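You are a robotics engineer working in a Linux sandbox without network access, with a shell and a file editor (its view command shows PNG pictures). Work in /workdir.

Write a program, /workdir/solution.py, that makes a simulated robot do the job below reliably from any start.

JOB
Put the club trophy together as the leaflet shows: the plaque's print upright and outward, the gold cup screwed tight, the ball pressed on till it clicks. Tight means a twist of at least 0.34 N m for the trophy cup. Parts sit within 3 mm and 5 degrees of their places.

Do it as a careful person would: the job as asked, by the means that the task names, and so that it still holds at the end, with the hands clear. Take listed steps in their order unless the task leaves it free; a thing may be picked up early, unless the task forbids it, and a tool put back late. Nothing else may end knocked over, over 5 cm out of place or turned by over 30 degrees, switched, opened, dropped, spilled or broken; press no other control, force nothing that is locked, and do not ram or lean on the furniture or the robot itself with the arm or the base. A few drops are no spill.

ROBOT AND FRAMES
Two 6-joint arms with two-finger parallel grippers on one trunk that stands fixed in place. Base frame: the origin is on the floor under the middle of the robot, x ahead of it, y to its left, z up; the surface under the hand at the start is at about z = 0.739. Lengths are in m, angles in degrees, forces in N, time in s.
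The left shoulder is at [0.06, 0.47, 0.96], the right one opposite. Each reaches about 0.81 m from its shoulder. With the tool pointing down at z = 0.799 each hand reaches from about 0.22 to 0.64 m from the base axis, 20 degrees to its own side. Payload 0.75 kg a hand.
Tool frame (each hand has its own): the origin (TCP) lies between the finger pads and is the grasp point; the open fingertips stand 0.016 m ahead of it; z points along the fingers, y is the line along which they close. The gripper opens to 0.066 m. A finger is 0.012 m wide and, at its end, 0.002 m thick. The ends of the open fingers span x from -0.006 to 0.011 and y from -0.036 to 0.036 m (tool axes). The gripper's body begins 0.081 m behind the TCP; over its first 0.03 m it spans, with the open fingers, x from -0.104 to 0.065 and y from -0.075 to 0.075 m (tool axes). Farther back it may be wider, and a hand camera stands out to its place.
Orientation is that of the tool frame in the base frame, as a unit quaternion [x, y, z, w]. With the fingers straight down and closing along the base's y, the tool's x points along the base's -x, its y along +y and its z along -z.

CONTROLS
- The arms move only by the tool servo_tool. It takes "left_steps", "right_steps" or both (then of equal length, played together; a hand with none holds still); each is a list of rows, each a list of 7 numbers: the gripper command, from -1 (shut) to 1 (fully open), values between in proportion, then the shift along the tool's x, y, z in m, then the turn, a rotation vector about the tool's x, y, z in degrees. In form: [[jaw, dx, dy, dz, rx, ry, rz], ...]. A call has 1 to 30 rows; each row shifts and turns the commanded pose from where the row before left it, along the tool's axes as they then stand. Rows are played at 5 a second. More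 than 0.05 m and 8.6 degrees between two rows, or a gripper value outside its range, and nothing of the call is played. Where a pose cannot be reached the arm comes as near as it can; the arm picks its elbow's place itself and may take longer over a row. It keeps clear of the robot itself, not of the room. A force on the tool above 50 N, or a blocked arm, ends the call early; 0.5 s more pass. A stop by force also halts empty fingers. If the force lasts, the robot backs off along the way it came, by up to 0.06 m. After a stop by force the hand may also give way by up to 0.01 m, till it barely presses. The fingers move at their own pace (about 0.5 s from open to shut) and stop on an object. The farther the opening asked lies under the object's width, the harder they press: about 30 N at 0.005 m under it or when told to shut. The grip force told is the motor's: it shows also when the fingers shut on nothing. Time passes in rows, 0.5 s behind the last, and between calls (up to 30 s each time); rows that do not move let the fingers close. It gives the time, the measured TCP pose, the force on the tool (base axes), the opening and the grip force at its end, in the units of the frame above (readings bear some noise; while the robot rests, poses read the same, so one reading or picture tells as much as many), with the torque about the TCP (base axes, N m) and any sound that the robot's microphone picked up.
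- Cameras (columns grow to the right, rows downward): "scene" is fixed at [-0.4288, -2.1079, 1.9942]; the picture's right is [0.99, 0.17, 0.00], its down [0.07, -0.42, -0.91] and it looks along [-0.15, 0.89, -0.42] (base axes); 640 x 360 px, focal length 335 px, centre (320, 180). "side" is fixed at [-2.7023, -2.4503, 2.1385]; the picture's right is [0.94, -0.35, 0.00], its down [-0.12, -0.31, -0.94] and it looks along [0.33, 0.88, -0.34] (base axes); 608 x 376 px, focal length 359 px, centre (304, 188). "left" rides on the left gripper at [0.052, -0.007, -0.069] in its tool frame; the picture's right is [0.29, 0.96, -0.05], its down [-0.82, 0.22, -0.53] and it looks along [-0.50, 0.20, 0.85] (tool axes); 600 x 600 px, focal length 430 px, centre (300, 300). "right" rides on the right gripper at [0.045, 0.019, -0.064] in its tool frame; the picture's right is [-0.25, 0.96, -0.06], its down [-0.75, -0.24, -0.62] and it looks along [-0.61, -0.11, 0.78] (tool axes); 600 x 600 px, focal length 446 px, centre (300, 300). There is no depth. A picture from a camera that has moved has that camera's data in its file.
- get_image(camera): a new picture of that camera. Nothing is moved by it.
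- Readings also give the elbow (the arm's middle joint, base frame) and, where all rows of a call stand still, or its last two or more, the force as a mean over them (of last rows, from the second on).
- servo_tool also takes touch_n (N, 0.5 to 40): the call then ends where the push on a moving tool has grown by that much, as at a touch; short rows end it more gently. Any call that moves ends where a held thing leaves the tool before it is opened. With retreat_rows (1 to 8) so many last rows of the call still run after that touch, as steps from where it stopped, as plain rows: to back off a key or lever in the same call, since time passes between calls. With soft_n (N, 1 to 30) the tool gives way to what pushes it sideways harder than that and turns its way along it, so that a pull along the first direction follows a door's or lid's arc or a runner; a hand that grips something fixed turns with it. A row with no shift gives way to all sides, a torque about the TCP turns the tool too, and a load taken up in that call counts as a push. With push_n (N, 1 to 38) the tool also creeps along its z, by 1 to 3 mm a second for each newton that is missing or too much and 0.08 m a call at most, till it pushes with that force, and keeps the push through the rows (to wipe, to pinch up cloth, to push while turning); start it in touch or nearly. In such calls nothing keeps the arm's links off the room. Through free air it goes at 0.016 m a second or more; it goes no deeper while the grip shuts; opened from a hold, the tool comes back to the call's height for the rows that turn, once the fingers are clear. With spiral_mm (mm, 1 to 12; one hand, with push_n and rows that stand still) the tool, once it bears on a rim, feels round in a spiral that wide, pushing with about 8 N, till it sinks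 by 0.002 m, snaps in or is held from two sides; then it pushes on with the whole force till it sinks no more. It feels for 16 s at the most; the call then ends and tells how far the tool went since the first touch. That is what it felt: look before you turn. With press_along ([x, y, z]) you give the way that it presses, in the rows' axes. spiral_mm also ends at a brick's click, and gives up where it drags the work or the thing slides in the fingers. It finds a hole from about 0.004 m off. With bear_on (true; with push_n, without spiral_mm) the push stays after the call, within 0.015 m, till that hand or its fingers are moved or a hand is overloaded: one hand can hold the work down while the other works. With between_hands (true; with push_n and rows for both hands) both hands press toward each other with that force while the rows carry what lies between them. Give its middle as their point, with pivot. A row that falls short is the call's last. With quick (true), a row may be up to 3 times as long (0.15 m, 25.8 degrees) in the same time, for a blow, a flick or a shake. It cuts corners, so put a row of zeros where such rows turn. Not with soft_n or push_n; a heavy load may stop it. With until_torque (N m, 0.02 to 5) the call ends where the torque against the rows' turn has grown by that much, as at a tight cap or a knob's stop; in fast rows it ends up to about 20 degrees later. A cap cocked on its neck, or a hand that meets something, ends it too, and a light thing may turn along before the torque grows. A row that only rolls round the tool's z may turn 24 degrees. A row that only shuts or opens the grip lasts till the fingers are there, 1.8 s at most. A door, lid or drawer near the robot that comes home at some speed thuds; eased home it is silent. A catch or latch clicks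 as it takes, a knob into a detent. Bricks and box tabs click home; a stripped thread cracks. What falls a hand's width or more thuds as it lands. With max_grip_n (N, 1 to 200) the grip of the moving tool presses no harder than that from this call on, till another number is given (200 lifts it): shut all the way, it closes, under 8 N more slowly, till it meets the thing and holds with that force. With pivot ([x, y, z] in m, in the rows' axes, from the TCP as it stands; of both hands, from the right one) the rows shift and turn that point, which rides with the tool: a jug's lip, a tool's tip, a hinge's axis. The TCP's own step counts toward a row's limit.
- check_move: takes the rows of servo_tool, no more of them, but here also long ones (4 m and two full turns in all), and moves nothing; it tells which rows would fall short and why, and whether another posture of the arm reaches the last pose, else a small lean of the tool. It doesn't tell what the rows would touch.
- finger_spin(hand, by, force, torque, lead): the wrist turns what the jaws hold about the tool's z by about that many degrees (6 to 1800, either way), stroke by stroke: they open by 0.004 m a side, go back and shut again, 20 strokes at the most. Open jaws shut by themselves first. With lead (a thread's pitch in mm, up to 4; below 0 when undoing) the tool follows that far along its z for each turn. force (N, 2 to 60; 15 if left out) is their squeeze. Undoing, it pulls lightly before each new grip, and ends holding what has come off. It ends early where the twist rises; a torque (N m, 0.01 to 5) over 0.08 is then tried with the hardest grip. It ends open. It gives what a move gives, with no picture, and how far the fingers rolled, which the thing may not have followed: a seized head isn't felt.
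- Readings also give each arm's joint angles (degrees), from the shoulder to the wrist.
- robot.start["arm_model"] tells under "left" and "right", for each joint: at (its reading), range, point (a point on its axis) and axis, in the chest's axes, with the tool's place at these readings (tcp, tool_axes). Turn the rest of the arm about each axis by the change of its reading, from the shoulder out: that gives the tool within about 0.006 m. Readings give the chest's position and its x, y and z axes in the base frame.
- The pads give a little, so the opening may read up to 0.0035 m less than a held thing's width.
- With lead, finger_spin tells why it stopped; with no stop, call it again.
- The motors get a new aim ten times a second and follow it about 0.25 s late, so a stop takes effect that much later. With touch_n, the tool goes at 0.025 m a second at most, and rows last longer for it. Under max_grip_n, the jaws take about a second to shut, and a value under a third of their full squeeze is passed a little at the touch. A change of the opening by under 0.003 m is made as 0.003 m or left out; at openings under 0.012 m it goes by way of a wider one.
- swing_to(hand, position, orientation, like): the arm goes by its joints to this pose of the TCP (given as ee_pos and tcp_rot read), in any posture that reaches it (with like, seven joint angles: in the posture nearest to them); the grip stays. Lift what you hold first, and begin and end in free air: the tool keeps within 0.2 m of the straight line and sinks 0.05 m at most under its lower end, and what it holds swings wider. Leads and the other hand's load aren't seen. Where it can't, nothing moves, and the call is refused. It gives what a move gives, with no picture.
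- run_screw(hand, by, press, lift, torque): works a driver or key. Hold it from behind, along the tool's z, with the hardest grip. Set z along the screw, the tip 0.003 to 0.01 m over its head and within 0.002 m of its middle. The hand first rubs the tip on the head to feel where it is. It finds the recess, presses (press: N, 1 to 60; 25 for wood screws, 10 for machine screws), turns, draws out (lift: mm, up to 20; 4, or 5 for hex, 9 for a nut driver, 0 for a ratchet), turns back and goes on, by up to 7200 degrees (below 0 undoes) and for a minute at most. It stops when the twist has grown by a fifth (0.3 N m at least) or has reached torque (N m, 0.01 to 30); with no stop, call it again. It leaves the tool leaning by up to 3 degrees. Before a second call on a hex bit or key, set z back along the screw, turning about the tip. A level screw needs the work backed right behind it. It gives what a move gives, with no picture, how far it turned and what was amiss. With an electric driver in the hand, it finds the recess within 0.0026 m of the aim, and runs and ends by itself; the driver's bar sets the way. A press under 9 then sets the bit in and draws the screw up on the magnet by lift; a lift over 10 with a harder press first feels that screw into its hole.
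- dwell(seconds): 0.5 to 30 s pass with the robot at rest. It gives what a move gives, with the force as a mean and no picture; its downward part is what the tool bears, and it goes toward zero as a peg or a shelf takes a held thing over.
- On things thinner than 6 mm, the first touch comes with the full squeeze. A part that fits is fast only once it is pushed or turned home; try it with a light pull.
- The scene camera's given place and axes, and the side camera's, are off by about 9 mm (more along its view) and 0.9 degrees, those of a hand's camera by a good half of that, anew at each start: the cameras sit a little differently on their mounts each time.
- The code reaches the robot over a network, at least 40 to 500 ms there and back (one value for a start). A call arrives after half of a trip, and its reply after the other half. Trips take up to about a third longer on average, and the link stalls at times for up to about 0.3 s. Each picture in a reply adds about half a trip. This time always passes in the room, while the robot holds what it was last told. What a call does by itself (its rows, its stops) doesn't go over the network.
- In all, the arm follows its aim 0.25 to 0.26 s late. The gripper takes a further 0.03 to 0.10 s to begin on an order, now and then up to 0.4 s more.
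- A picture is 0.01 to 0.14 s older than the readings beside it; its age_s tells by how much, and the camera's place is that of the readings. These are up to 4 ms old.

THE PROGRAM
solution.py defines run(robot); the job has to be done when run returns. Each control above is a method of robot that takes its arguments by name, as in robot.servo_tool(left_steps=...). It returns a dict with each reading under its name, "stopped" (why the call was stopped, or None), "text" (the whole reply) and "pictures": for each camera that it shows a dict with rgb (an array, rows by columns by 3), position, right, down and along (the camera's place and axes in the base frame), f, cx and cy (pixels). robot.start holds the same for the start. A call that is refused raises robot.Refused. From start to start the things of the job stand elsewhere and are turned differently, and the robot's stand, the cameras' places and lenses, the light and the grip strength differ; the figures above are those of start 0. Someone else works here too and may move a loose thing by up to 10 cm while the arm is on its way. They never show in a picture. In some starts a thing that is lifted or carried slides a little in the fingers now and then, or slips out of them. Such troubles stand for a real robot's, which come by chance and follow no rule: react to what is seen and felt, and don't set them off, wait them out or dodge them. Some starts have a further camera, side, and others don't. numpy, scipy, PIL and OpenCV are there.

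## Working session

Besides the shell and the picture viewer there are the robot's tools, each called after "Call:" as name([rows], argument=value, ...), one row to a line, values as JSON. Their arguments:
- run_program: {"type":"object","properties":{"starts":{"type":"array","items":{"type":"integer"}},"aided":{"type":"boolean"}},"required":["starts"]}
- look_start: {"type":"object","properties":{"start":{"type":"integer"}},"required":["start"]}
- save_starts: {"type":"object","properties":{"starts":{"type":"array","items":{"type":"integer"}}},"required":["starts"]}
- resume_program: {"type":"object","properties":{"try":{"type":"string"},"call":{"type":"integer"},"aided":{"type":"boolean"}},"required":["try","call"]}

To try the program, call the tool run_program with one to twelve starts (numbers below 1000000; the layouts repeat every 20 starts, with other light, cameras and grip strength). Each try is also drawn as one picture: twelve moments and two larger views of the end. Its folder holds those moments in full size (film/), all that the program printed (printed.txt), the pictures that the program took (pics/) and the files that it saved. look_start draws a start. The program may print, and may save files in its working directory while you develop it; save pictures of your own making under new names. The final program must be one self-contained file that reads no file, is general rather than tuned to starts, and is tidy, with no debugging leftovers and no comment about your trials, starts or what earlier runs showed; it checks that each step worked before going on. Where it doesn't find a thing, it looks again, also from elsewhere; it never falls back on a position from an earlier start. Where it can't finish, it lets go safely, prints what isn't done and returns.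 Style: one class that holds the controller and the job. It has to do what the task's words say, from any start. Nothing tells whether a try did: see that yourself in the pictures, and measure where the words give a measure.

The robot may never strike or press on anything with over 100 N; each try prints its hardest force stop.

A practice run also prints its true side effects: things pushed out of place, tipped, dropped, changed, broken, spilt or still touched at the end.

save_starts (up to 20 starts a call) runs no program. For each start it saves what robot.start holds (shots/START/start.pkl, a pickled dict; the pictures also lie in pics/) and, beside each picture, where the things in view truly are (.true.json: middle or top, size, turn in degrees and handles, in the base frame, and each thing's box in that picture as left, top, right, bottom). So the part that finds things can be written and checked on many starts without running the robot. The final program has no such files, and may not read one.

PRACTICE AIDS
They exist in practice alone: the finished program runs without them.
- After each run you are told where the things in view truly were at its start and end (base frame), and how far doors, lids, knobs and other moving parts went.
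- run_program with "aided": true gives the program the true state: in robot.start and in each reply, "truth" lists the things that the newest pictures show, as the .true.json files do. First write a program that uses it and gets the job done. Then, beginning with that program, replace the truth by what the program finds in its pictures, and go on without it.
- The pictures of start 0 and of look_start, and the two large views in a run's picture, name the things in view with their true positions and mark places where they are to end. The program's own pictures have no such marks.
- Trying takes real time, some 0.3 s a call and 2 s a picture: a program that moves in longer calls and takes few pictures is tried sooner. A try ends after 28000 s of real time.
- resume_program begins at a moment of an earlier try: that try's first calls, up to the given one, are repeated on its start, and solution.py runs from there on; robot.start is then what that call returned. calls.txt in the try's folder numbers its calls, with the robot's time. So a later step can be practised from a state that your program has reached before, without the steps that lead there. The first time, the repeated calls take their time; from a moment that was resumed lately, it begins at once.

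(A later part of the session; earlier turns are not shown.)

```bash
cd /workdir && cat src/i_handling.py
```

```text
    # ------------------------------------------------------------ planning grips

    def grips(self, family):
        """A family of grips as poses of the tool in the part's frame."""
        return scaled(family.poses, self.size) @ shift(z=-family.pads)

    def opening(self, width):
        return min(width * self.size + 0.013, FULL_GAP)

    def goal(self, name):
        return self.place(SEATS[name].host) @ scaled(SEATS[name].pose, self.size)

    def rise(self, name, seated):
        """The shift that lifts a part free."""
        if not seated:
            return shift(z=0.04)
        depth = (ROD_TOP - BLOCK_TOP) * MM if name == "column" else SEATS[name].depth
        return pose(p=self.goal(name)[:3, 2] * (depth * self.size + 0.022))

    def tip_height(self, tool, gap):
        tips = np.array(list(itertools.product((-0.005, 0.006), (-gap / 2, gap / 2), [0.016])))
        return apply(tool, tips)[..., 2].min(-1) - self.table

    def handling(self, hand, name, T, grips, width, seated=False, step=10):
        """For each grip, the least cost of taking or leaving a part at T, and the tool's pose for it."""
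        spins = UPRIGHT if name == "plaque" else about_z(np.arange(0, 360, step) + np.degrees(np.arctan2(T[2, 1], T[2, 0])))
        tools = T @ spins[:, None] @ grips
        tools = shift(z=np.clip(2.5 * MM - self.tip_height(tools, self.opening(width)), 0, 5 * MM)) @ tools
        stations = [tools @ shift(z=-back) for back in (0, 0.025, 0.055)] + [self.rise(name, seated) @ tools]
        cost = self.effort(hand, stations, self.opening(width), (name, OTHER[hand])) + 1 + tools[..., 2, 2]
        return cost.min(0), tools[cost.argmin(0), np.arange(len(grips))]

    def leaving(self, hand, name, T, seated=False):
        """The cost and the tool's pose for leaving the held part at T."""
        cost, tools = self.handling(hand, name, T, inv(self.state[name])[None], self.widths[hand], seated)
        return cost[0], tools[0]

    def options(self, name, T, seated=False, step=10):
        """All grips of both hands on a part that lies at T: what they cost there, and how to take them."""
        costs, plans = [], []
        for hand, family in itertools.product(HANDS, KINDS[name].grips):
            cost, tools = self.handling(hand, name, T, self.grips(family), family.width, seated, step)
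            costs.extend(cost + family.prices / 2)
            plans += [Record(hand=hand, grip=grip, width=family.width) for grip in inv(T) @ tools]
        return np.array(costs), plans

    def footprint(self, name):
        return self.skeleton(name)[:, :2]

    def free_spots(self, name):
        """Free places on the table for a part, the handiest first."""
        spots = np.array(list(itertools.product(np.arange(0.25, 0.55, 0.04), np.arange(-0.4, 0.41, 0.04))))
        taken = [self.footprint(other) for other in self.things() if other != name]
        taken += [self.footprint("base") + share * (self.site - self.rod()[:2, 3]) for share in (0.5, 1)]
        room = cdist(spots, np.vstack(taken)).min(1) - self.forms[name].radius
        along, behind, _ = apply(self.bench, np.c_[spots, np.full(len(spots), self.table)]).T
        reach = cdist(spots, [SHOULDER[hand][:2, 3] for hand in HANDS if self.held(OTHER[hand]) != name]).min(1)
        cost = norm(spots - self.middle(name)[:2], axis=1) + np.abs(reach - 0.38) + 0.2 * ramp(room, 0.05, 0)
        return [spots[i] for i in cost.argsort()
                if room[i] > 0.005 and -0.58 < along[i] < 0.12 and TABLE_EDGE + 0.06 < behind[i] < 0]

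    def relay(self, name, cost_of):
        """The best pose on the table at which to leave a part for a new grip. cost_of tells what getting there costs,
        from that pose and the costs of the grips there."""
        best, onward = (np.inf, None), self.options(name, self.goal(name), True)[0] if self.done else 0
        for rank, spot in enumerate(self.free_spots(name)[:25]):
            for T in shift(*spot, self.table) @ scaled(RELAYS[name], self.size):
                there = self.options(name, T, step=30)[0]
                cost = 0.3 * rank + cost_of(T, there) + min((there + onward).min(), 2 * DETOUR)
                best = min(best, (cost, T), key=lambda option: option[0])
            if best[0] < 2.5 * (rank + 1):
                break
        if best[1] is None:
            raise RuntimeError(f"there is no place to set the {name} down")
        return best[1]

    # ------------------------------------------------------------ handling parts

    def grasped(self, hand):
        width = self.widths[hand] * self.size
        return max(0.8 * width - 3 * MM, 0.35 * width) < self.gap(hand) < width + 4 * MM

    def approach(self, hand, name, grip, gap):
        """Brings the open fingers to a grip, looking at the thing again on the way.
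        If the hand comes down on something, it backs off, and the place has to be looked over anew."""
        def before(distance):
            return self.place(name) @ grip @ shift(z=-distance)

        def close_in(distance, stride):
            self.glide(hand, before(distance), stride)
            if self.reply[hand + "_contact_force"][2] > 11 and not self.daring:
                self.glide(hand, before(0.055), force=TOUCH)
                self.forget(name)
                raise RuntimeError(f"something is in the way to the {name}")

        self.travel(hand, before(0.055))
        self.set_jaws(hand, FULL_GAP)
        self.require(self.look(hand, *self.bearers(name), name), name)
        self.jaws[hand] = gap
        close_in(0.025, 0.008)
        self.require(self.look(hand, name), name)
        self.settle(hand, before(0.022), PADS, 1.5 * MM)
        close_in(0.002, 0.005)
        height = self.tip_height(before(0), gap)
        if height < 7 * MM and self.forms[name].half.min() < 7 * MM:
            self.glide(hand, shift(z=-height - MM) @ before(0), 2 * MM, TOUCH)
        else:
            self.settle(hand, before(0), PADS, 1.1 * MM)

    def grasp(self, hand, name, grip, width):
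        self.approach(hand, name, grip, self.opening(width))
        self.widths[hand] = width
        self.set_jaws(hand, 0)
        if not self.grasped(hand):
            self.withdraw(hand)
            self.unsettle(name)
            raise RuntimeError(f"the fingers missed the {name}")
        self.attach(name, hand)
        self.loosen(name, spread((1, 2, 1), (2, 3, 3)), PADS)
        self.assume(lambda: (self.state[name] @ grip @ PADS)[1:2, 3], [MM * (0.4 if width == KINDS[name].grips[0].width else 3)])

    def pick(self, name, plan):
        rise = self.rise(name, self.parent[name] != "room")
        self.park(OTHER[plan.hand])
        self.grasp(plan.hand, name, plan.grip, plan.width)
        self.offered = None
        self.glide(plan.hand, rise @ self.tool(plan.hand), 0.006, TOUCH)
        self.check_hold(plan.hand, name)

    def check_hold(self, hand, name):
        if not self.grasped(hand):
            self.lose(name)
        self.unsettle(name, 0.3)
        return self.look(hand, name)

    def withdraw(self, hand):
        self.set_jaws(hand, self.opening(self.widths[hand]))
        self.glide(hand, self.tool(hand) @ shift(z=-0.05), force=TOUCH)

    def release(self, hand, name, parent):
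        self.attach(name, parent)
        self.unsettle(name, 0.5)
        self.withdraw(hand)

    def over(self, name, T, height):
        """The tool's pose that holds a part height above T, along T's axis; a round part keeps its spin."""
        here = self.place(name)
        R = T[:3, :3] if name == "plaque" else rot_between(here[:3, 2], T[:3, 2]) @ here[:3, :3]
        return pose(R, apply(T, height * EZ)) @ inv(self.state[name])

    def touch_down(self, hand, T):
        """Lowers the tool to about T, till the table takes the load."""
        for height in np.arange(4, -7, -2) * MM:
            self.glide(hand, shift(z=height) @ T, 2 * MM, TOUCH)
            if self.reply[hand + "_contact_force"][2] > 7:
                break

    def lean(self, hand, force):
        self.follow(hand, [self.joints[hand]] * 2, -force * EZ)

    def bear_on(self, hand, T, gap, force):
        """Sets the fingertips down, with the tool at T, and presses."""
        self.set_jaws(hand, gap)
        self.travel(hand, HOVER @ T @ shift(z=-0.05))
        self.glide(hand, HOVER @ T)
        self.touch_down(hand, shift(z=2 * MM) @ T)
        self.lean(hand, force)

    def lift_off(self, hand):
        self.glide(hand, HOVER @ self.tool(hand), 2 * MM, TOUCH)
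        self.glide(hand, self.tool(hand) @ shift(z=-0.05))

    def ways_out(self, name):
        """Free ways on which a part can slide over the table, each as a row of moves; those that allow a grip first."""
        pivot, share, skeleton = pose(p=self.middle(name)), np.linspace(0, 1, 21), self.skeleton(name)
        borders = [ConvexHull(self.footprint(other)).equations.T for other in self.things() if other != name]
        borders.append((self.bench[1:2, [0, 1, 3]] - (0, 0, TABLE_EDGE)).T)
        ways, costs = [], []
        for length, heading, twist in itertools.product(np.arange(0.02, 0.15, 0.02), range(0, 360, 15), range(-60, 61, 20)):
            way = pivot @ about_z(heading) @ shift(share * length) @ about_z(share * twist - heading) @ inv(pivot)
            points = apply(way[::2], skeleton[::len(skeleton) // 80 + 1])
            room = np.min([(points[..., :2] @ lines[:2] + lines[2]).max(-1).min(-1) for lines in borders], 0)
            if room.min() > min(room[0], 0) - 2 * MM:
                gained = min(room[-1], distance_to(DECK, points[-1], 0).min() / 2 - 0.01)
                ways.append(way)
                costs.append(10 * abs(length - 0.08) + abs(twist) / 100 + 6 * ramp(gained, 0.025, -0.025)
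                             + 3 * ramp(room[1:], 5 * MM, 0).mean())
        return sorted((ways[i] for i in np.argsort(costs)[:40]),
                      key=lambda way: np.isinf(self.options(name, way[-1] @ self.place(name))[0]).all())

    def slide_out(self, name):
        """With the fingertips on top of it, slides a part to where there is more room. Tells whether there was a way."""
        T = self.place(name)
        half = self.forms[name].half[np.abs(T[2, :3]).argmax()] * self.size
        top = self.middle(name) + half * EZ
        tools = about_z(np.arange(0, 360, 15))[:, None] @ about_y(np.arange(120, 241, 15)) @ TIPS
        tools = (pose(p=top) @ shift(np.array([0, 0.012 * (half < 0.01)]))[:, None, None] @ tools).reshape(-1, 4, 4)
        prices = tools[:, 2, 2] + 50 * (tools @ inv(TIPS))[:, 0, 3] + 200 * half * np.abs(tools[:, :3, 1] @ T[:3, 2])
        for way in self.ways_out(name) if top[2] - 2 * half < self.table + 7 * MM else ():
            stations = [HOVER @ way[i] @ tools @ shift(z=-back) for i, back in ((0, 0), (0, 0.05), (10, 0), (-1, 0), (-1, 0.05))]
            costs = [self.effort(hand, stations, 0.02, (name, OTHER[hand]), 0.02) + prices for hand in HANDS]
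            if np.isfinite(costs).any():
                break
        else:
            return False
        hand, best = cheapest(costs, f"no hand can slide the {name}")
        self.park(OTHER[hand])
        self.bear_on(hand, tools[best], 0.02, 7)
        path = self.solve(hand, shift(z=-2.5 * MM) @ way @ self.tool(hand))
        self.follow(hand, path, 3 * unit(apply(way[-1], top) - top) - 7 * EZ)
        self.state[name] = way[-1] @ T
        self.unsettle(name, 2)
        self.lift_off(hand)
        self.require(self.inspect(name), name)
        return True

    def put_down(self, hand, name):
        T = self.relay(name, lambda there, _: self.leaving(hand, name, there)[0])
        self.park(OTHER[hand])
        self.travel(hand, self.rise(name, False) @ self.leaving(hand, name, T)[1])
        self.check_hold(hand, name)
        self.glide(hand, shift(z=8 * MM) @ self.over(name, T, 0))
        self.touch_down(hand, self.over(name, T, 0))
        self.release(hand, name, "room")
        if name == "ball":
            self.forms[name] = GLOBE
        self.require(self.look(hand, name), name)

    def present(self, hand, name, tools, prices):
        """Holds a part up so that the other hand can take one of these tool poses in the part's frame; gives that one."""
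        places = self.random.uniform((0.22, -0.15, 0.1), (0.45, 0.15, 0.3), (4000, 3)) + self.table * EZ
        poses = pose(Rotation.random(len(places), self.random).as_matrix(), places)
        own = poses @ inv(self.state[name])
        cost = self.effort(hand, [own, own @ shift(z=-0.05)], FULL_GAP, [OTHER[hand]], 0.05, 1) + 4 * places[:, 2]
        best = cost.argsort()[:400]
        stations = [poses[best, None] @ tools @ shift(z=-back) for back in (0, 0.055)]
        cost = cost[best, None] + prices + self.effort(OTHER[hand], stations, FULL_GAP, [hand], 0.05, 1)
        if not np.isfinite(cost).any():
            raise RuntimeError(f"the other hand can't get to the {name}")
        i, j = np.unravel_index(cost.argmin(), cost.shape)
        self.park(OTHER[hand])
        self.travel(hand, own[best[i]])
        self.check_hold(hand, name)
        return tools[j]

    def crowding(self, hand, name, tools):
        """What it costs that the other hand comes near this one at these tool poses in the held part's frame."""
        own, others = (hand_spheres(FULL_GAP, self.state[h, "mount"][:3, 3]) for h in (hand, OTHER[hand]))
        room = np.array([(cdist(apply(self.state[name] @ T, others[:, :3]), own[:, :3]) - own[:, 3] - others[:, 3:]).min()
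                         for T in tools])
        return np.where(room > 6 * MM, 3 * ramp(room, 0.03, 0) ** 2, np.inf)

    def show_print(self, hand):
        """Holds the plaque up to the other hand's camera."""
        cameras = [pose(p=BLANK.middle) @ about_x(-90) @ about_z(around) @ about_y(slant) @ shift(z=-0.22) @ about_z(roll)
                   for around in range(0, 360, 90) for slant in (20, 40) for roll in range(0, 360, 60)]
        tools = cameras @ inv(self.state[OTHER[hand], "mount"])
        tool = self.present(hand, "plaque", tools, self.crowding(hand, "plaque", tools))
        self.travel(OTHER[hand], self.place("plaque") @ tool)
        self.set_jaws(OTHER[hand], FULL_GAP)
        self.read_print(self.look(OTHER[hand], "plaque"))

    def hand_over(self, giver, name):
        """The other hand takes a part in a grip that suits its seat, or else in one that leaves such a grip free."""
        taker, family = OTHER[giver], KINDS[name].grips[0]
        grips, (costs, plans) = self.grips(family), self.options(name, self.goal(name), True)
        apart = norm(apply(grips, -0.05 * EZ) - apply(plans[costs.argmin()].grip, -0.05 * EZ), axis=1)
        onward = self.handling(taker, name, self.goal(name), grips, family.width, seated=True)[0] - costs.min()
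        prices = family.prices + np.minimum(onward, DETOUR + 6 * ramp(apart, 0.15, 0)) + self.crowding(giver, name, grips)
        self.grasp(taker, name, self.present(giver, name, grips, prices), family.width)
        self.withdraw(giver)
        self.park(giver)
        self.check_hold(taker, name)

    def misfit(self, name):
        """How far a part's end is beside its way into the seat, and how far the part is from home along that way."""
        T, ends = inv(self.goal(name)) @ self.place(name), SEATS[name].ends * self.size
        return norm((apply(T, ends) - ends)[:, :2], axis=1).max(), T[2, 3]

    def height(self, name):
        return self.misfit(name)[1]

    def best_side(self, name):
        """From where a part shows best at its seat: the plaque's black back is hard to tell from what lies behind it."""
        return -2.5 * self.goal(name)[:3, 1] * (name == "plaque")

    def watch(self, name, earlier):
        """The free hand looks at the held part and at the mouth of its seat from the side."""
        mouth = apply(self.goal(name), self.size * (SEATS[name].tip + SEATS[name].depth + 4 * MM) * EZ)
        points = np.vstack([self.corners(name), mouth + directions(40) * (0.03, 0.03, 0)])
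        hand = self.go_and_see(points, (0.19, 0.24, 0.3, 0.38), (28, 15, 42, 56), [name], earlier, self.best_side(name))
        view = self.look(hand, *self.done, name)
        if sum(view.seen[other] for other in self.done) < -0.4:
            self.require(self.inspect("base"), "base")
        return view

    def insert(self, hand, name):
        """Brings the held part over its seat, lines it up by both cameras, lowers it as far as it goes and lets go."""
        seat, helper = SEATS[name], OTHER[hand]
        depth, proud = seat.depth * self.size, seat.proud * self.size

        def lower(height, stride, force=TOUCH):
            self.glide(hand, self.over(name, self.goal(name), height), stride, force)

        def line_up():
            tip = self.state[name] @ shift(z=seat.tip * self.size)
            self.settle(hand, self.over(name, self.goal(name), depth + 4 * MM), tip, seat.tolerance)

        def in_line():
            if self.look(helper, seat.host, name).seen[name] <= 0 or self.misfit(name)[0] > 4 * MM:
                views.extend([self.check_hold(hand, name), self.watch(name, views)])
                if all(view.seen[name] <= 0 for view in views[-2:]):
                    self.unsettle(name, 1.5)
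                    return False
            return self.misfit(name)[0] < 4 * MM

        def feel_round(radius):
            a = np.linspace(0, 4 * np.pi, 20)
            r = radius * np.sin(a / 4) ** 0.5
            circle = self.goal(name) @ shift(r * np.cos(a), r * np.sin(a))
            tools = np.array([self.over(name, T, self.height(name) - 6 * MM) for T in circle])
            self.follow(hand, self.solve(hand, tools), TOUCH)

        def enter(radius):
            lower(depth + 7 * MM, 5 * MM, None)
            line_up()
            if not in_line():
                return False
            line_up()
            lower(depth - 6 * MM, 2 * MM)
            if self.height(name) > depth - 3 * MM:
                feel_round(radius)
                self.check_hold(hand, name)
            return in_line() and self.height(name) < depth - 3 * MM

        def sink():
            for _ in range(5):
                before = self.height(name)
                lower(max(before - 14 * MM, proud - 2 * MM), 3 * MM)
                if self.height(name) < proud + 1.5 * MM or self.misfit(name)[0] > 5 * MM:
                    break
                if self.height(name) > before - 1 * MM:
                    feel_round(0.8 * MM)
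            return in_line() and self.height(name) < (depth + proud) / 2

        self.park(helper)
        self.travel(hand, self.rise(name, True) @ self.leaving(hand, name, self.goal(name), seated=True)[1])
        self.offered = name
        views = [self.check_hold(hand, name)]
        views.append(self.watch(name, views))
        for attempt in range(4):
            views.append(self.watch(name, views))
            if self.forms[name] is GLOBE:
                raise RuntimeError("the ball has turned in the fingers")
            if enter((1.2 + 0.4 * attempt) * MM) and sink():
                self.release(hand, name, seat.host)
                return
            out = self.goal(name)[:3, 2] * (depth + 20 * MM - self.height(name))
            self.glide(hand, pose(p=out) @ self.tool(hand), 5 * MM, TOUCH)
            self.check_hold(hand, name)
        raise RuntimeError(f"the {name} doesn't go in")
```

```bash
cd /workdir && cat src/h_moving.py; sed -n 188,196p runs/051_start136/calls.txt
```

```text
    # ------------------------------------------------------------ moving

    def spheres(self, hand, q, gap, load=True):
        """Centres and radii of spheres that fill the forearm, the hand and what it holds, at each posture."""
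        local, name = hand_spheres(gap, self.state[hand, "mount"][:3, 3]), self.held(hand)
        if load and name:
            form = self.forms[name]
            points = np.vstack([p[::len(p) // 24 + 1, :3] for p in (form.corners, form.edges, form.walls)])
            local = np.vstack([local, np.c_[apply(self.state[name], points * self.size), np.full(len(points), 3 * MM)]])
        forearm, tool = links(hand, q + self.state[hand, "zeros"])
        centres = np.concatenate([apply(forearm, np.outer(np.arange(6) * 0.05, EZ)), apply(tool, local[:, :3])], -2)
        return centres, np.r_[np.full(6, 0.048), local[:, 3]]

    def clearance(self, hand, q, gap=None, ignore=(), tips=1):
        """The free room round the arm at each posture, as far as it is under some centimetres.
        The room at the fingertips counts tips times, and again so often over the table."""
        gap = max(self.gap(hand), self.jaws[hand]) if gap is None else gap
        centres, radii = self.spheres(hand, q, gap, self.held(hand) not in ignore)
        height = centres[..., 2] - self.table
        room = distance_to(DECK, centres, 0) - self.daring
        for shoulder in SHOULDER.values():
            away = centres - shoulder[:3, 3]
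            room = np.minimum(room, np.maximum(norm(away[..., :2], axis=-1) - 0.09, away[..., 2] - 0.08))
        if self.bench is not None:
            room = np.minimum(room, distance_to(BACKDROP, apply(self.bench, centres), radii + 0.04))
        reach = np.broadcast_to(radii + 0.04, room.shape)
        for name in self.things():
            if name not in ignore and self.parent[name] not in HANDS:
                form = self.forms[name]
                near = cdist([self.middle(name)], centres.reshape(-1, 3)).reshape(room.shape) < form.radius + reach
                local = apply(inv(self.place(name)), centres[near]) / self.size
                room[near] = np.minimum(room[near], self.size * distance_to(form, local, reach[near]))
        if OTHER[hand] not in ignore:
            others, sizes = self.spheres(OTHER[hand], self.joints[OTHER[hand]], self.gap(OTHER[hand]))
            near = ((centres > others.min(0) - 0.14) & (centres < others.max(0) + 0.14)).all(-1)
            room[near] = np.minimum(room[near], (cdist(centres[near], others) - sizes).min(1) - 0.01)
        weights = np.where(radii < 6 * MM, tips, 1)
        return np.minimum((room - radii) * weights, (height - radii) * weights ** 2).min(-1)

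    def effort(self, hand, stations, gap=None, ignore=(), margin=0.012, tips=3):
        """The cost of passing through the tool poses stations[0], stations[1], ...; infinite where it can't be done."""
        q = self.solve(hand, np.array(stations))
        cost = np.where(np.ptp(q, axis=0).max(-1) < 1.0, strain(q).max(0), np.inf)
        room = np.where(np.isfinite(cost), apply(stations[0], -0.2 * EZ)[..., 2] - self.table - 0.045, -1)
        for posture in q:
            able = room > -self.daring
            room[able] = np.minimum(room[able], self.clearance(hand, posture[able], gap, ignore, tips))
        return cost + np.where(room > -self.daring, 4 * ramp(room, margin, -self.daring) ** 2, np.inf)

    def lag(self, hand, q, way):
        """By how much weight and friction keep each joint from its aim while it turns this way (-1 to 1)."""
        forearm, tool = links(hand, q)
        lever = sum(norm((T - SHOULDER[hand])[..., :2, 3], axis=-1, keepdims=True) * share
                    for T, share in ((forearm @ FOREARM, 0.8), (tool, 0.2)))
        sag = np.radians([0, -0.2, 0.3, 0, 0.08, 0] + lever * [0, 3.4, 0, 0, 0, 0])
        friction = np.radians([0.16, 0.26, 0.4, 0.2, 0.21, 0.22] + lever * [0, 1.8, 0, 0, 0, 0])
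        return sag - way * friction + self.lag_trim[hand][0] * (1 - way) / 2 + self.lag_trim[hand][1] * (1 + way) / 2

    def anchor(self, hand):
        """Gives the arm a known aim that keeps it where it is."""
        self.aims[hand] = self.joints[hand] - self.lag(hand, self.joints[hand], 0)
        T = self.commanded[hand] = forward(hand, self.aims[hand])
        self.note(self.robot.swing_to(hand=hand, position=T[:3, 3].tolist(),
                                      orientation=Rotation.from_matrix(T[:3, :3]).as_quat().tolist(),
                                      like=np.insert(np.degrees(self.aims[hand]), 2, 0).tolist()))

    def command(self, hand, aims):
        """Sends the arm's aim through these joint angles. The robot rounds each row; the next one makes up for that."""
        aims = np.clip(aims, LOWEST - 2 * DEG, HIGHEST + 2 * DEG)
        aims = resample(hand, [self.aims[hand], *aims, aims[-1]], 0.045, 8 * DEG)
        for batch in np.split(aims, range(30, len(aims), 30)):
            T, rows = self.commanded[hand], []
            for aim in forward(hand, batch):
                step = offset(inv(T) @ aim, pose())
                move, turning = step[:3].round(4), np.degrees(step[3:]).round(2)
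                rows.append(np.r_[2 * self.jaws[hand] / FULL_GAP - 1, move, turning].tolist())
                T = T @ pose(rot(turning * DEG), move)
            reply = self.robot.servo_tool(**{hand + "_steps": rows})
            self.note(reply)
            self.aims[hand], self.commanded[hand] = batch[-1], T
            if reply["stopped"] or "approached as far" in reply["text"]:
                for each in HANDS:
                    self.anchor(each)
                if self.held(hand) and "left the tool" in reply["text"]:
                    self.lose(self.held(hand))
                raise RuntimeError(f"the {hand} arm didn't get there: {reply['stopped'] or 'out of reach'}")

    def follow(self, hand, path, force=None):
        """Moves the joints along a path, aiming ahead by their lag and by what the force on the work takes.
        A move without a force goes through free air and teaches that lag."""
        path = np.vstack([self.joints[hand], path])
        if not np.isfinite(path).all():
            raise RuntimeError(f"the {hand} arm can't reach")
        way = np.clip(np.diff(path, axis=0) / (0.04 * DEG), -1, 1)
        aims = path - self.lag(hand, path, np.vstack([way[0], way]))
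        if force is not None:
            aims += [force @ derivative(lambda angles: forward(hand, angles), q)[:3] / STIFFNESS for q in path]
        self.command(hand, aims)
        if force is None:
            miss = 0.15 * np.clip(self.joints[hand] - path[-1], -TRIM, TRIM)
            self.lag_trim[hand] = np.clip(self.lag_trim[hand] + miss * (way[-1] == [[-1], [1]]), -TRIM, TRIM)

    def glide(self, hand, T, stride=0.008, force=None):
        """Moves the tool straight to T."""
        start = self.tool(hand)
        step = offset(T, start)
        count = int(max(norm(step[:3]) / stride, norm(step[3:]) / (4 * DEG))) + 1
        path = self.solve(hand, np.array([nudged(start, step * k / count) for k in range(count + 1)]))
        if not np.abs(np.diff(path, axis=0)).max() < 1:
            raise RuntimeError(f"the {hand} arm can't reach")
        self.follow(hand, path[1:], force)

    def travel(self, hand, T):
        """Takes the tool to T by the shortest of some ways over and round what stands there.
        With a load, low ways well inside the table's edge count as shorter."""
        def trip(corners):
            path = np.vstack([corners[0], resample(hand, corners, 0.025, 6 * DEG)])
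            gone = np.r_[0, np.cumsum(norm(np.diff(forward(hand, path)[:, :3, 3], axis=0), axis=1))]
            return path[1:], self.clearance(hand, path), gone

        def detours(q):
            here = self.tool(hand, q)
            inward = unit((SHOULDER[hand] - here)[:3, 3] * (1, 1, 0))
            sideways = [0, 0.16 * inward, *apply(about_z(np.arange(0, 360, 60)), 0.07 * inward)]
            moves = [up * EZ + side for up in (0, 0.04, 0.09, 0.15, 0.24) for side in sideways]
            raised = q + np.radians(self.random.normal((0, -20, 5, 0, 0, 0), (12, 12, 15, 5, 15, 0), (30, 6)))
            postures = np.clip(np.r_[self.solve(hand, pose(p=moves) @ here), raised], LOWEST, HIGHEST)
            rooms = [(p, trip([q, p])[1]) for p in postures if np.abs(p - q).max() < 2]
            return [p for p, room in rooms if room.min() > min(room[0], 0.012) - 0.003]

        def lengths(corners):
            postures = np.concatenate([np.linspace(corners[:, i], corners[:, i + 1], 5, axis=1) for i in range(3)], 1)
            points = forward(hand, postures)[..., :3, 3]
            steps = norm(np.diff(points, axis=1), axis=2) + 0.05 * norm(np.diff(postures, axis=1), axis=2)
            if self.held(hand):
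                _, behind, height = np.moveaxis(apply(self.bench, points[:, 1:]), -1, 0)
                steps *= 1 + 40 * height * (0.25 + ramp(behind - TABLE_EDGE, 0.18, -0.02))
            return steps.sum(1)

        def ways():
            if not self.held(hand):
                yield start, goal
            corners = np.array(list(itertools.product([start], [start, *detours(start)], [goal, *detours(goal)], [goal])))
            yield from corners[lengths(corners).argsort()]

        start, goal = self.joints[hand], self.solve(hand, T)
        if not np.isfinite(strain(goal)):
            raise RuntimeError(f"the {hand} arm can't reach")
        best = np.inf, None
        for count, (path, room, gone) in enumerate(map(trip, ways())):
            wanted = np.minimum(0.03, np.minimum(room[0] + 0.25 * gone, room[-1] + 0.25 * (gone[-1] - gone)))
            if room.min() > min(room[0], room[-1], 0.012) - 0.003 and (wanted - room).max() < best[0]:
                best = (wanted - room).max(), path
            if best[0] < (3 + count / 100) * MM:
                break
        if best[1] is None:
            raise RuntimeError(f"the {hand} arm has no free way")
        self.follow(hand, best[1])

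    def park(self, hand):
        T = shift(0.25, -0.38 * SENSE[hand], self.table + 0.33) @ about_y(180)
        if norm(offset(T, self.tool(hand))) > 0.06:
            self.travel(hand, T)

    def set_jaws(self, hand, gap):
        if gap != self.jaws[hand] or gap > self.gap(hand) + 5 * MM:
            self.jaws[hand] = gap
            self.command(hand, [self.aims[hand]] * 3)

    def settle(self, hand, T, tip, tolerance):
        """Corrects the arm until tip, a pose in the tool, is sideways within tolerance of where T puts it."""
        scales = np.r_[tolerance, tolerance, 1.5 * MM, np.full(3, 1.2 * DEG)]

        def miss(q):
            return offset(inv(T @ tip) @ self.tool(hand, q) @ tip, pose()) / scales

        for attempt in range(10):
            error = miss(self.joints[hand])
            if max(norm(error[:2]), np.abs(error).max()) < 1 + 0.15 * attempt:
                return
            ease = np.radians([3, 2 if np.abs(error[2:]).max() > 0.8 else 0, 1.5, 1.5, 1.5, 3])
            J = derivative(miss, self.joints[hand]) * ease
            self.follow(hand, [self.joints[hand] - ease * np.linalg.solve(J.T @ J + np.eye(6), J.T @ error)])
188 499.2 s servo_tool
189 502.4 s servo_tool
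190 502.8 s get_image
191 508.4 s servo_tool
192 513.2 s servo_tool
193 513.6 s get_image
194 516.1 s servo_tool
195 516.5 s get_image
196 518.3 s servo_tool
```

```bash
cd /workdir && cat src/e_arm.py; grep -n "cup" src/c_parts.py src/b_shapes.py; for s in runs/045_* runs/046_* runs/050_* runs/051_*; do echo -n "$(basename $s):$(grep -c swing_to $s/calls.txt) "; done
```

```text
# ---------------------------------------------------------------- the arms

HANDS = ("left", "right")
OTHER = dict(left="right", right="left")
SENSE = dict(left=-1, right=1)
SHOULDER = dict(left=shift(0.06, 0.47, 0.96), right=shift(0.06, -0.47, 0.96))
UPPER_ARM, FOREARM, WRIST = shift(0.06, 0, 0.3), shift(z=0.3), shift(z=0.1998)
LOWEST = np.radians([-170, -98, 20, -172, 8, -172])
HIGHEST = np.radians([170, 69, 172, 172, 124, 172])
COMFORT = np.radians([20, 10, 35, 25, 18, 25])
PLAY = spread(0.7, 0.15)
TRIM = np.radians([0.15, 0.6, 0.4, 0.2, 0.3, 0.2])
STIFFNESS = np.array([185, 190, 360, 55, 120, 13])
TOUCH = np.zeros(3)
FULL_GAP = 0.066
PADS, TIPS, HOVER = shift(z=0.009), shift(z=-0.016), shift(z=0.007)
DECK = shape([box((-400, 187), (-700, 700), (600, 837))])


def links(hand, q):
    """The poses of the forearm and of the tool at the joint angles q."""
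    s = SENSE[hand]
    forearm = SHOULDER[hand] @ turn(2, s * q[..., 0]) @ turn(1, q[..., 1]) @ UPPER_ARM @ turn(1, q[..., 2])
    return forearm, forearm @ FOREARM @ turn(2, s * q[..., 3]) @ turn(1, q[..., 4]) @ turn(2, s * q[..., 5]) @ WRIST


def forward(hand, q):
    return links(hand, q)[1]


def inverse(hand, T):
    """The joint angles for a tool pose; NaN where the arm is too short."""
    s = SENSE[hand]
    x, y, z = np.moveaxis((inv(SHOULDER[hand]) @ T @ inv(WRIST))[..., :3, 3], -1, 0)
    upper, fore, crank = norm(UPPER_ARM[:3, 3]), FOREARM[2, 3], np.arctan2(UPPER_ARM[0, 3], UPPER_ARM[2, 3])
    cos = (x * x + y * y + z * z - upper ** 2 - fore ** 2) / (2 * upper * fore)
    bend = np.arccos(np.where(np.abs(cos) <= 1, cos, np.nan))
    heading = np.arctan2(y, x)
    lean = np.arctan2(np.hypot(x, y), z) - np.arctan2(fore * np.sin(bend), upper + fore * cos)
    W = turn(1, -lean - bend) @ turn(2, -heading) @ T
    return np.stack([s * heading, lean - crank, bend + crank, s * np.arctan2(W[..., 1, 2], W[..., 0, 2]),
                     np.arccos(np.clip(W[..., 2, 2], -1, 1)), s * np.arctan2(W[..., 2, 1], -W[..., 2, 0])], -1)


def derivative(function, q):
    here = function(q)
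    return np.array([offset(function(q + step), here) for step in 1e-4 * np.eye(6)]).T / 1e-4


def read_joints(hand, reply):
    """The joint angles of a reply, sharpened by its finer reading of the tool's pose."""
    q = np.radians(np.delete(reply[hand + "_joint angles"], 2))
    read = pose(Rotation.from_quat(reply[hand + "_tcp_rot"]).as_matrix(), reply[hand + "_ee_pos"])
    J = derivative(lambda angles: forward(hand, angles), q)
    return q + J.T @ np.linalg.solve(J @ J.T + np.diag([0.004] * 3 + [1] * 3), offset(read, forward(hand, q)))


def camera_pose(picture):
    axes = np.c_[picture["right"], picture["down"], picture["along"]]
    return pose(Rotation.from_matrix(axes).as_matrix(), picture["position"])


def strain(q):
    """How awkward a posture is: 0 well inside the joints' ranges, infinite outside."""
    spare = np.minimum(q - LOWEST, HIGHEST - q)
    return np.where((spare > 0).all(-1), ramp(spare, COMFORT, 0) ** 2 @ (2, 2, 5, 2, 2, 2), np.inf)


def cheapest(costs, complaint):
    """The hand and the index of the least cost, from a row of costs for each hand."""
    if not np.isfinite(costs).any():
        raise RuntimeError(complaint)
    row, index = np.unravel_index(np.argmin(costs), np.shape(costs))
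    return HANDS[row], index


def hand_spheres(gap, eye):
    """Spheres (x, y, z, radius) that fill a hand with its camera at eye."""
    finger = [(x, y, z, r) for xs, y, z, r in (
        ((-3, 1, 5), 1.3, 13.5, 2.8), ((-5, 1, 7), 3.3, 7, 4), ((-6, 6), 5.5, -1, 5.5), ((-8, 7), 8.5, -12, 8),
        ((-10, 8), 12.5, -27, 12), ((-10, 8), 18, -46, 17), ((0,), 24, -68, 24)) for x in xs]
    spheres = [(x, side * (gap / MM / 2 + y), z, r) for side in (-1, 1) for x, y, z, r in finger]
    spheres += [(0, y, -95, 32) for y in (-55, -20, 20, 55)]
    spheres += [(-50, 0, -110, 34), (-82, 0, -108, 34), (*eye / MM, 23), (42, eye[1] / MM, -98, 28),
                (0, 0, -135, 44), (0, 0, -170, 40), (0, 0, -200, 46)]
    return np.array(spheres) * MM


def resample(hand, corners, stride, twist):
    """A path through joint postures in steps of at most stride (m) and twist (rad) of the tool."""
    path = []
    for a, b in zip(corners, corners[1:]):
        T = forward(hand, np.linspace(a, b, 5))
        moves = norm(np.reshape([offset(B, A) for A, B in zip(T, T[1:])], (4, 2, 3)), axis=2)
        count = max(4 * (moves / (stride, twist)).max(), np.abs(b - a).max() / twist)
        path.extend(np.linspace(a, b, int(count) + 2)[1:])
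src/c_parts.py:39:def cup_shape():
src/c_parts.py:146:    "cup": kind(cup_shape(), "gold", UPRIGHT, np.r_[turned(12, CUP_ON_SIDE), turned(360, shift(z=60.3) @ about_y(180))],
src/c_parts.py:163:RELAYS = dict(column=UPRIGHT, disc=UPRIGHT, cup=np.r_[UPRIGHT, turned(60, CUP_ON_SIDE)], ball=turned(60, *BALL_RESTS))
src/c_parts.py:170:    "cup": seat("base", shift(0, ROD_Y, BLOCK_TOP + 72), 11.6, 0.6, proud=4.6),
src/c_parts.py:171:    "ball": seat("cup", shift(z=77.2), 11, 0.7, tip=-27.9, proud=1.6),
src/c_parts.py:175:# The cup is tight at 0.34 N m; the wrist's friction reads as twist too, so these readings are asked for.
045_start106:2 045_start107:2 045_start108:2 045_start109:2 045_start110:2 045_start111:2 045_start112:2 045_start113:2 045_start114:2 045_start115:2 046_start116:4 046_start117:2 046_start118:2 046_start119:2 046_start120:2 046_start121:2 046_start122:2 046_start123:2 046_start124:2 046_start125:2 050_start126:2 050_start127:2 050_start128:2 050_start129:2 050_start130:2 050_start131:2 050_start132:2 050_start133:2 050_start134:2 050_start135:2 051_start136:4 051_start137:2 051_start138:2 051_start139:2 051_start140:2 051_start141:2 051_start142:2 051_start143:2 051_start144:2 051_start145:2 
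```

```bash
cd /workdir && cat > solution.py <<'E'
def run(robot):
    print([l for l in robot.start["text"].split("\n") if not l.startswith(("right_","chest"))])
    for i in range(5):
        r=robot.get_image(camera="left")
        print(r["t"],[t for t in r.get("truth",[]) if "cup" in str(t)])
E
sed -n 36,50p src/c_parts.py; sed -n 100,180p src/c_parts.py
```

```text
                        [("pale", 12, 12, 0, 1), ("pale", 22, 12, 0, 1), ("dark", 1, 10.5, 0, 1)])])


def cup_shape():
    return shape([
        lathe([(7.1, 23), (12.7, 26), (20.8, 33), (24.3, 42), (25.3, 51), (26, 60.3)], [(5, 1)],
              [(4.3, 58.7, -0.7, 0.7), (5.7, 60.3, 0, 1)],
              [("mirror", 12, 60, 0, 1), ("mirror", 22, 60, 0, 1), ("gold", 24, 44, 1, -0.2)]),
        lathe([(7.1, 12.8), (7.1, 23)]),
        lathe([(17.9, 0), (17.9, 3.6), (7.1, 12.8)], [(0, 1), (1, 0.7)], spots=[("gold", 13, 7, 0.7, 0.7)])])


def peg_piece():
    return lathe([(2.8, -27.9), (3.85, -26.8), (3.85, -16.6)], [(0, 2), (2, 1)], weight=3,
                 spots=[("mirror", 3.85, -20, 1, 0), ("mirror", 3.85, -25, 1, 0), ("mirror", 1.5, -27.9, 0, -1)])

def turned(step, *postures, arc=360):
    """The postures, each at every step of degrees about the vertical."""
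    return np.concatenate([about_z(np.arange(0, arc, step)) @ scaled(p, MM) for p in postures or [pose()]])


def holds(width, tilt, places, copies=(pose(),), frame=pose(), price=0):
    """Grips across width at each of the places (x and z on the part, z on the fingers). The tool points along the
    frame's -z or leans from it by up to tilt; copies are the symmetries of the part that give further grips."""
    rows = list(itertools.product(enumerate(places), range(-tilt, tilt + 1, 10), copies))
    return Record(width=width * MM, pads=np.array([place[2] for (_, place), _, _ in rows]) * MM,
                  poses=np.array([T @ shift(x * MM, 0, z * MM) @ frame @ about_y(180 + lean)
                                  for (_, (x, z, _)), lean, T in rows]),
                  prices=np.array([price + 0.2 * rank + (lean / 55) ** 2 for (rank, _), lean, _ in rows]))


def kind(form, colours, rests=None, fallen=None, support=0.55, grips=(), tumbles=0, doubt=0.0):
    """One of the colours shows on the thing. A true fit reaches support, and doubt more in a search. rests and fallen
    are its poses on a table; so many tumbles stand for all the ways in which it may come to lie on other things."""
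    turns = pose(Rotation.random(tumbles + 1, np.random.default_rng(0)).as_matrix()) @ shift(*-form.middle)
    return Record(form=form, colours=[BINS + COLOURS.index(c) for c in colours.split()], rests=rests, fallen=fallen,
                  tumbled=shift(z=np.geomspace(0.015, 0.13, tumbles + 1)) @ turns, support=support, doubt=doubt, grips=grips)


def seat(host, T, depth, tolerance, tip=0, span=0, proud=0):
    """A part belongs at T in host. Its end at z = tip, span wide to either side, enters depth before that and must be
    aimed within tolerance. Until it is screwed or pressed home, it stands proud by so much."""
    return Record(host=host, pose=scaled(T, MM), depth=depth * MM, tolerance=tolerance * MM, tip=tip * MM,
                  ends=np.array([(-span, 0, tip), (span, 0, tip)]) * MM, proud=proud * MM)


UPRIGHT = pose()[None]
GLOBE, PEG, BLANK = shape([globe(17, "red")], sphere=17), shape([peg_piece()]), plaque_shape(faces=())
BACK_TO_FRONT, UPSIDE_DOWN = about_z(180), shift(z=50 * MM) @ about_y(180)
FLIPS = pose(), BACK_TO_FRONT, UPSIDE_DOWN, UPSIDE_DOWN @ BACK_TO_FRONT
COLUMN_ENDS = np.array([pose(), shift(z=61 * MM) @ about_y(180)])
CUP_ON_SIDE, BALL_RESTS = shift(-30, 0, 17.7) @ about_y(81), shift(z=17) @ about_y(np.array([70, 100, 135]))
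CUE = kind(cue_shape(), "wood", None, turned(6, shift(-85, 0, 4.7) @ about_y(90.5)), 0.5,
           [holds(7, 90, [(0, 152, 8), (0, 130, 8), (0, 108, 8), (0, 145, 14), (0, 105, 14), (0, 70, 14)])], 500)
KINDS = {
    "ball": kind(shape([globe(17, "red"), peg_piece()], sphere=17), "red", shift(z=17 * MM)[None],
                 grips=[holds(34, 180, [(0, 0, 8)]), holds(34, 180, [(0, 0, 8)], about_x(np.array([-22, 22])), price=1),
                        holds(34, 110, [(0, 0, 8)], about_x(np.array([-46, 46])), price=2),
                        holds(41, 170, [(0, 0, 8)], about_x(np.array([-66, -46, 46, 66])), price=8)], tumbles=5),
    "column": kind(column_shape(), "blue", UPRIGHT, turned(12, shift(-30, 0, 20) @ about_y(90), arc=180), 0.46,
                   [holds(40, 90, [(0, 42, 7), (0, 50, 7)])], 400),
    "cup": kind(cup_shape(), "gold", UPRIGHT, np.r_[turned(12, CUP_ON_SIDE), turned(360, shift(z=60.3) @ about_y(180))],
                grips=[holds(51, 150, [(0, 52, 8), (0, 47, 10)])], tumbles=500),
    "disc": kind(disc_shape(), "pale", UPRIGHT, None, 0.5, [holds(54, 50, [(0, 7, 11), (0, 8.5, 12)])], 300),
    "rack": kind(rack_shape(), "wood", turned(6, about_z(180), arc=180)),
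    "base": kind(base_shape(), "gold", turned(8), support=0.48),
    "stand": kind(stand_shape(), "wood", turned(8, about_z(180), arc=180), support=0.5),
    "plaque": kind(plaque_shape(), "mirror dark", turned(8, shift(z=2.3)),
                   turned(8, shift(0, -25, 2) @ about_x(-90), shift(0, 25, 2) @ about_x(90), arc=180),
                   grips=[holds(4, 60, [(0, 43, 10), (-28, 43, 10), (28, 43, 10)], FLIPS),
                          holds(50, 50, [(22, 25, 15), (-22, 25, 15), (22, 25, 18), (-22, 25, 18)], FLIPS, about_x(90))],
                   tumbles=700, doubt=0.13),
    "first cue": CUE,
    "second cue": CUE}
RACK_HOLES = "rack", [shift(x, 0, 5) for x in (-55, 0, 55)]
HOLDERS = {"plaque": ("stand", [shift(z=4.5)]), "first cue": RACK_HOLES, "second cue": RACK_HOLES}

# How a part may be set down to be taken anew. The other parts are passed from hand to hand.
RELAYS = dict(column=UPRIGHT, disc=UPRIGHT, cup=np.r_[UPRIGHT, turned(60, CUP_ON_SIDE)], ball=turned(60, *BALL_RESTS))

# The steps of the leaflet, in its order.
SEATS = {
    "plaque": seat("base", shift(0, BLOCK_FRONT - 5, 5), 34.2, 0.5, span=30),
    "column": seat("base", shift(0, ROD_Y, BLOCK_TOP), 7.3, 1.0),
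    "disc": seat("base", shift(0, ROD_Y, BLOCK_TOP + 60), 23.6, 0.7),
    "cup": seat("base", shift(0, ROD_Y, BLOCK_TOP + 72), 11.6, 0.6, proud=4.6),
    "ball": seat("cup", shift(z=77.2), 11, 0.7, tip=-27.9, proud=1.6),
    "first cue": seat("base", SOCKETS[0] @ shift(z=-25), 25, 0.7),
    "second cue": seat("base", SOCKETS[1] @ shift(z=-25), 25, 0.7)}

# The cup is tight at 0.34 N m; the wrist's friction reads as twist too, so these readings are asked for.
ENOUGH_TWIST, AMPLE_TWIST = 0.5, 0.74
CLICKS = "snap", "click"

# What a new grip is worth against awkward postures, and how many moves a step may take.
DETOUR, PATIENCE = 7.0, 24
```

Call:
resume_program(try="051_start136", call=200, aided=true)

```text
start 136: the program crashed; ended at 528 s after 1 calls; force stops 0; side effects: tr cup on the floor; picture: runs/052_start136/film.png
truly, at the start (base frame, m): trophy base middle [0.475, 0.062, 0.794], turned 9.0 degrees; model cue middle [0.517, -0.167, 0.823], turned -89.0 degrees; model cue middle [0.517, -0.222, 0.823], turned -89.0 degrees; trophy column middle [0.331, 0.101, 0.762], turned 76.0 degrees; marble disc middle [0.318, 0.338, 0.738], turned 59.0 degrees; plaque middle [0.387, -0.194, 0.762], turned -89.0 degrees; trophy cup middle [0.333, 0.193, 0.762], turned 8.0 degrees; wiring chart middle [0.703, -0.185, 0.867], turned 91.0 degrees; trophy leaflet middle [0.7, 0.245, 0.867], turned -89.0 degrees
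truly, at the end (base frame, m): trophy base middle [0.379, -0.064, 0.794], turned 3.0 degrees; model cue middle [0.517, -0.167, 0.823], turned -89.0 degrees; model cue middle [0.517, -0.222, 0.823], turned -89.0 degrees; trophy column middle [0.379, -0.073, 0.802], turned -8.0 degrees; marble disc middle [0.38, -0.073, 0.839], turned 145.0 degrees; plaque middle [0.382, -0.122, 0.762], turned 2.0 degrees; trophy cup middle [-0.471, 0.079, 0.014], turned 163.0 degrees; ball finial middle [0.566, -0.313, 0.749], turned 172.0 degrees; trophy leaflet middle [0.7, 0.245, 0.867], turned -89.0 degrees
['t: 526.8', 'left_ee_pos: [0.3373, 0.1879, 0.814]', 'left_tcp_rot: [0.245, 0.94, 0.09, -0.221]', 'left_contact_force: [2.1, -1.6, 0.0]', 'left_moment: [0.08, 0.15, -0.01]', 'left_finger_gap: 0.0', 'left_finger_force: 25.8', 'left_joint angles: [43.9, 39.2, 0.0, 83.8, 3.3, 84.4, 13.4]', 'left_elbow: [0.23, 0.307, 1.155]', "left joints allow a turn about the tool's z of: [180.0, -160.0]", 'heard: thud, thud, thud', 'stopped in row 7 (left hand): the held thing left the tool; the commanded pose is now the measured one']
Traceback (most recent call last):
  File "solution.py", line 5, in run
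    print(r["t"],[t for t in r.get("truth",[]) if "cup" in str(t)])
          ~^^^^^
KeyError: 't'
```

```bash
cd /workdir && cat > solution.py <<'E'
def run(robot):
    print([l for l in robot.start["text"].split("\n") if not l.startswith(("right_","chest"))])
    for i in range(4):
        r=robot.get_image(camera="left")
        print([t for t in r.get("truth",[]) if "cup" in str(t)])
        r=robot.dwell(seconds=0.5)
        print(r["t"],r["left_finger_gap"],r["left_finger_force"],r["left_contact_force"])
E
```

```text
(no output)
```

Call:
resume_program(try="051_start136", call=199, aided=true)

```text
start 136: the program ran to its end; ended at 533 s after 8 calls; force stops 0; side effects: tr cup is still touched; picture: runs/053_start136/film.png
truly, at the start (base frame, m): trophy base middle [0.475, 0.062, 0.794], turned 9.0 degrees; model cue middle [0.517, -0.167, 0.823], turned -89.0 degrees; model cue middle [0.517, -0.222, 0.823], turned -89.0 degrees; trophy column middle [0.331, 0.101, 0.762], turned 76.0 degrees; marble disc middle [0.318, 0.338, 0.738], turned 59.0 degrees; plaque middle [0.387, -0.194, 0.762], turned -89.0 degrees; trophy cup middle [0.333, 0.193, 0.762], turned 8.0 degrees; wiring chart middle [0.703, -0.185, 0.867], turned 91.0 degrees; trophy leaflet middle [0.7, 0.245, 0.867], turned -89.0 degrees
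truly, at the end (base frame, m): trophy base middle [0.379, -0.064, 0.794], turned 3.0 degrees; model cue middle [0.517, -0.167, 0.823], turned -89.0 degrees; model cue middle [0.517, -0.222, 0.823], turned -89.0 degrees; trophy column middle [0.379, -0.073, 0.802], turned -8.0 degrees; marble disc middle [0.38, -0.073, 0.839], turned 145.0 degrees; plaque middle [0.382, -0.122, 0.762], turned 2.0 degrees; trophy cup middle [0.333, 0.194, 0.762], turned 8.0 degrees; ball finial middle [0.566, -0.313, 0.749], turned 172.0 degrees; trophy leaflet middle [0.7, 0.245, 0.867], turned -89.0 degrees
['t: 524.2', 'left_ee_pos: [0.3369, 0.1882, 0.7866]', 'left_tcp_rot: [0.247, 0.939, 0.09, -0.221]', 'left_contact_force: [-3.0, 3.3, 2.8]', 'left_mean force: [-1.4, 1.48, 3.71]', 'left_moment: [-0.17, -0.13, 0.01]', 'left_finger_gap: 0.0503', 'left_finger_force: 33.0', 'left_joint angles: [43.9, 42.3, 0.0, 84.1, 3.3, 81.1, 12.9]', 'left_elbow: [0.2372, 0.2999, 1.1422]', "left joints allow a turn about the tool's z of: [180.0, -160.0]"]
[{'name': 'trophy cup', 'centre': [0.333, 0.194, 0.762], 'size': [0.052, 0.052, 0.06], 'yaw': 8.0, 'tilt': 0, 'foot_top_z': [0.732, 0.792]}]
526.2 0.0503 33.4 [3.7, -1.9, 6.8]
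[{'name': 'trophy cup', 'centre': [0.333, 0.194, 0.762], 'size': [0.052, 0.052, 0.06], 'yaw': 8.0, 'tilt': 0, 'foot_top_z': [0.732, 0.792]}]
528.3 0.0503 32.5 [4.3, -2.9, 7.2]
[{'name': 'trophy cup', 'centre': [0.333, 0.194, 0.762], 'size': [0.052, 0.052, 0.06], 'yaw': 8.0, 'tilt': 0, 'foot_top_z': [0.732, 0.792]}]
530.4 0.0503 32.8 [1.8, -2.9, 7.1]
[{'name': 'trophy cup', 'centre': [0.333, 0.194, 0.762], 'size': [0.052, 0.052, 0.06], 'yaw': 8.0, 'tilt': 0, 'foot_top_z': [0.732, 0.792]}]
532.4 0.0503 32.9 [4.4, -2.0, 6.8]
```

```bash
cd /workdir && ls runs/053_start136/pics runs/052_start136/pics runs/052_start136/film; cp $(ls runs/053_start136/pics/*left.png | tail -1) /tmp/m.png
```

```text
runs/052_start136/film:
00_0s.png
01_20s.png
02_48s.png
03_101s.png
04_136s.png
05_170s.png
06_207s.png
07_264s.png
08_315s.png
09_375s.png
10_473s.png
11_528s.png

runs/052_start136/pics:
238_left.json
238_left.png

runs/053_start136/pics:
236_left.json
236_left.png
239_left.json
239_left.png
241_left.json
241_left.png
243_left.json
243_left.png
```

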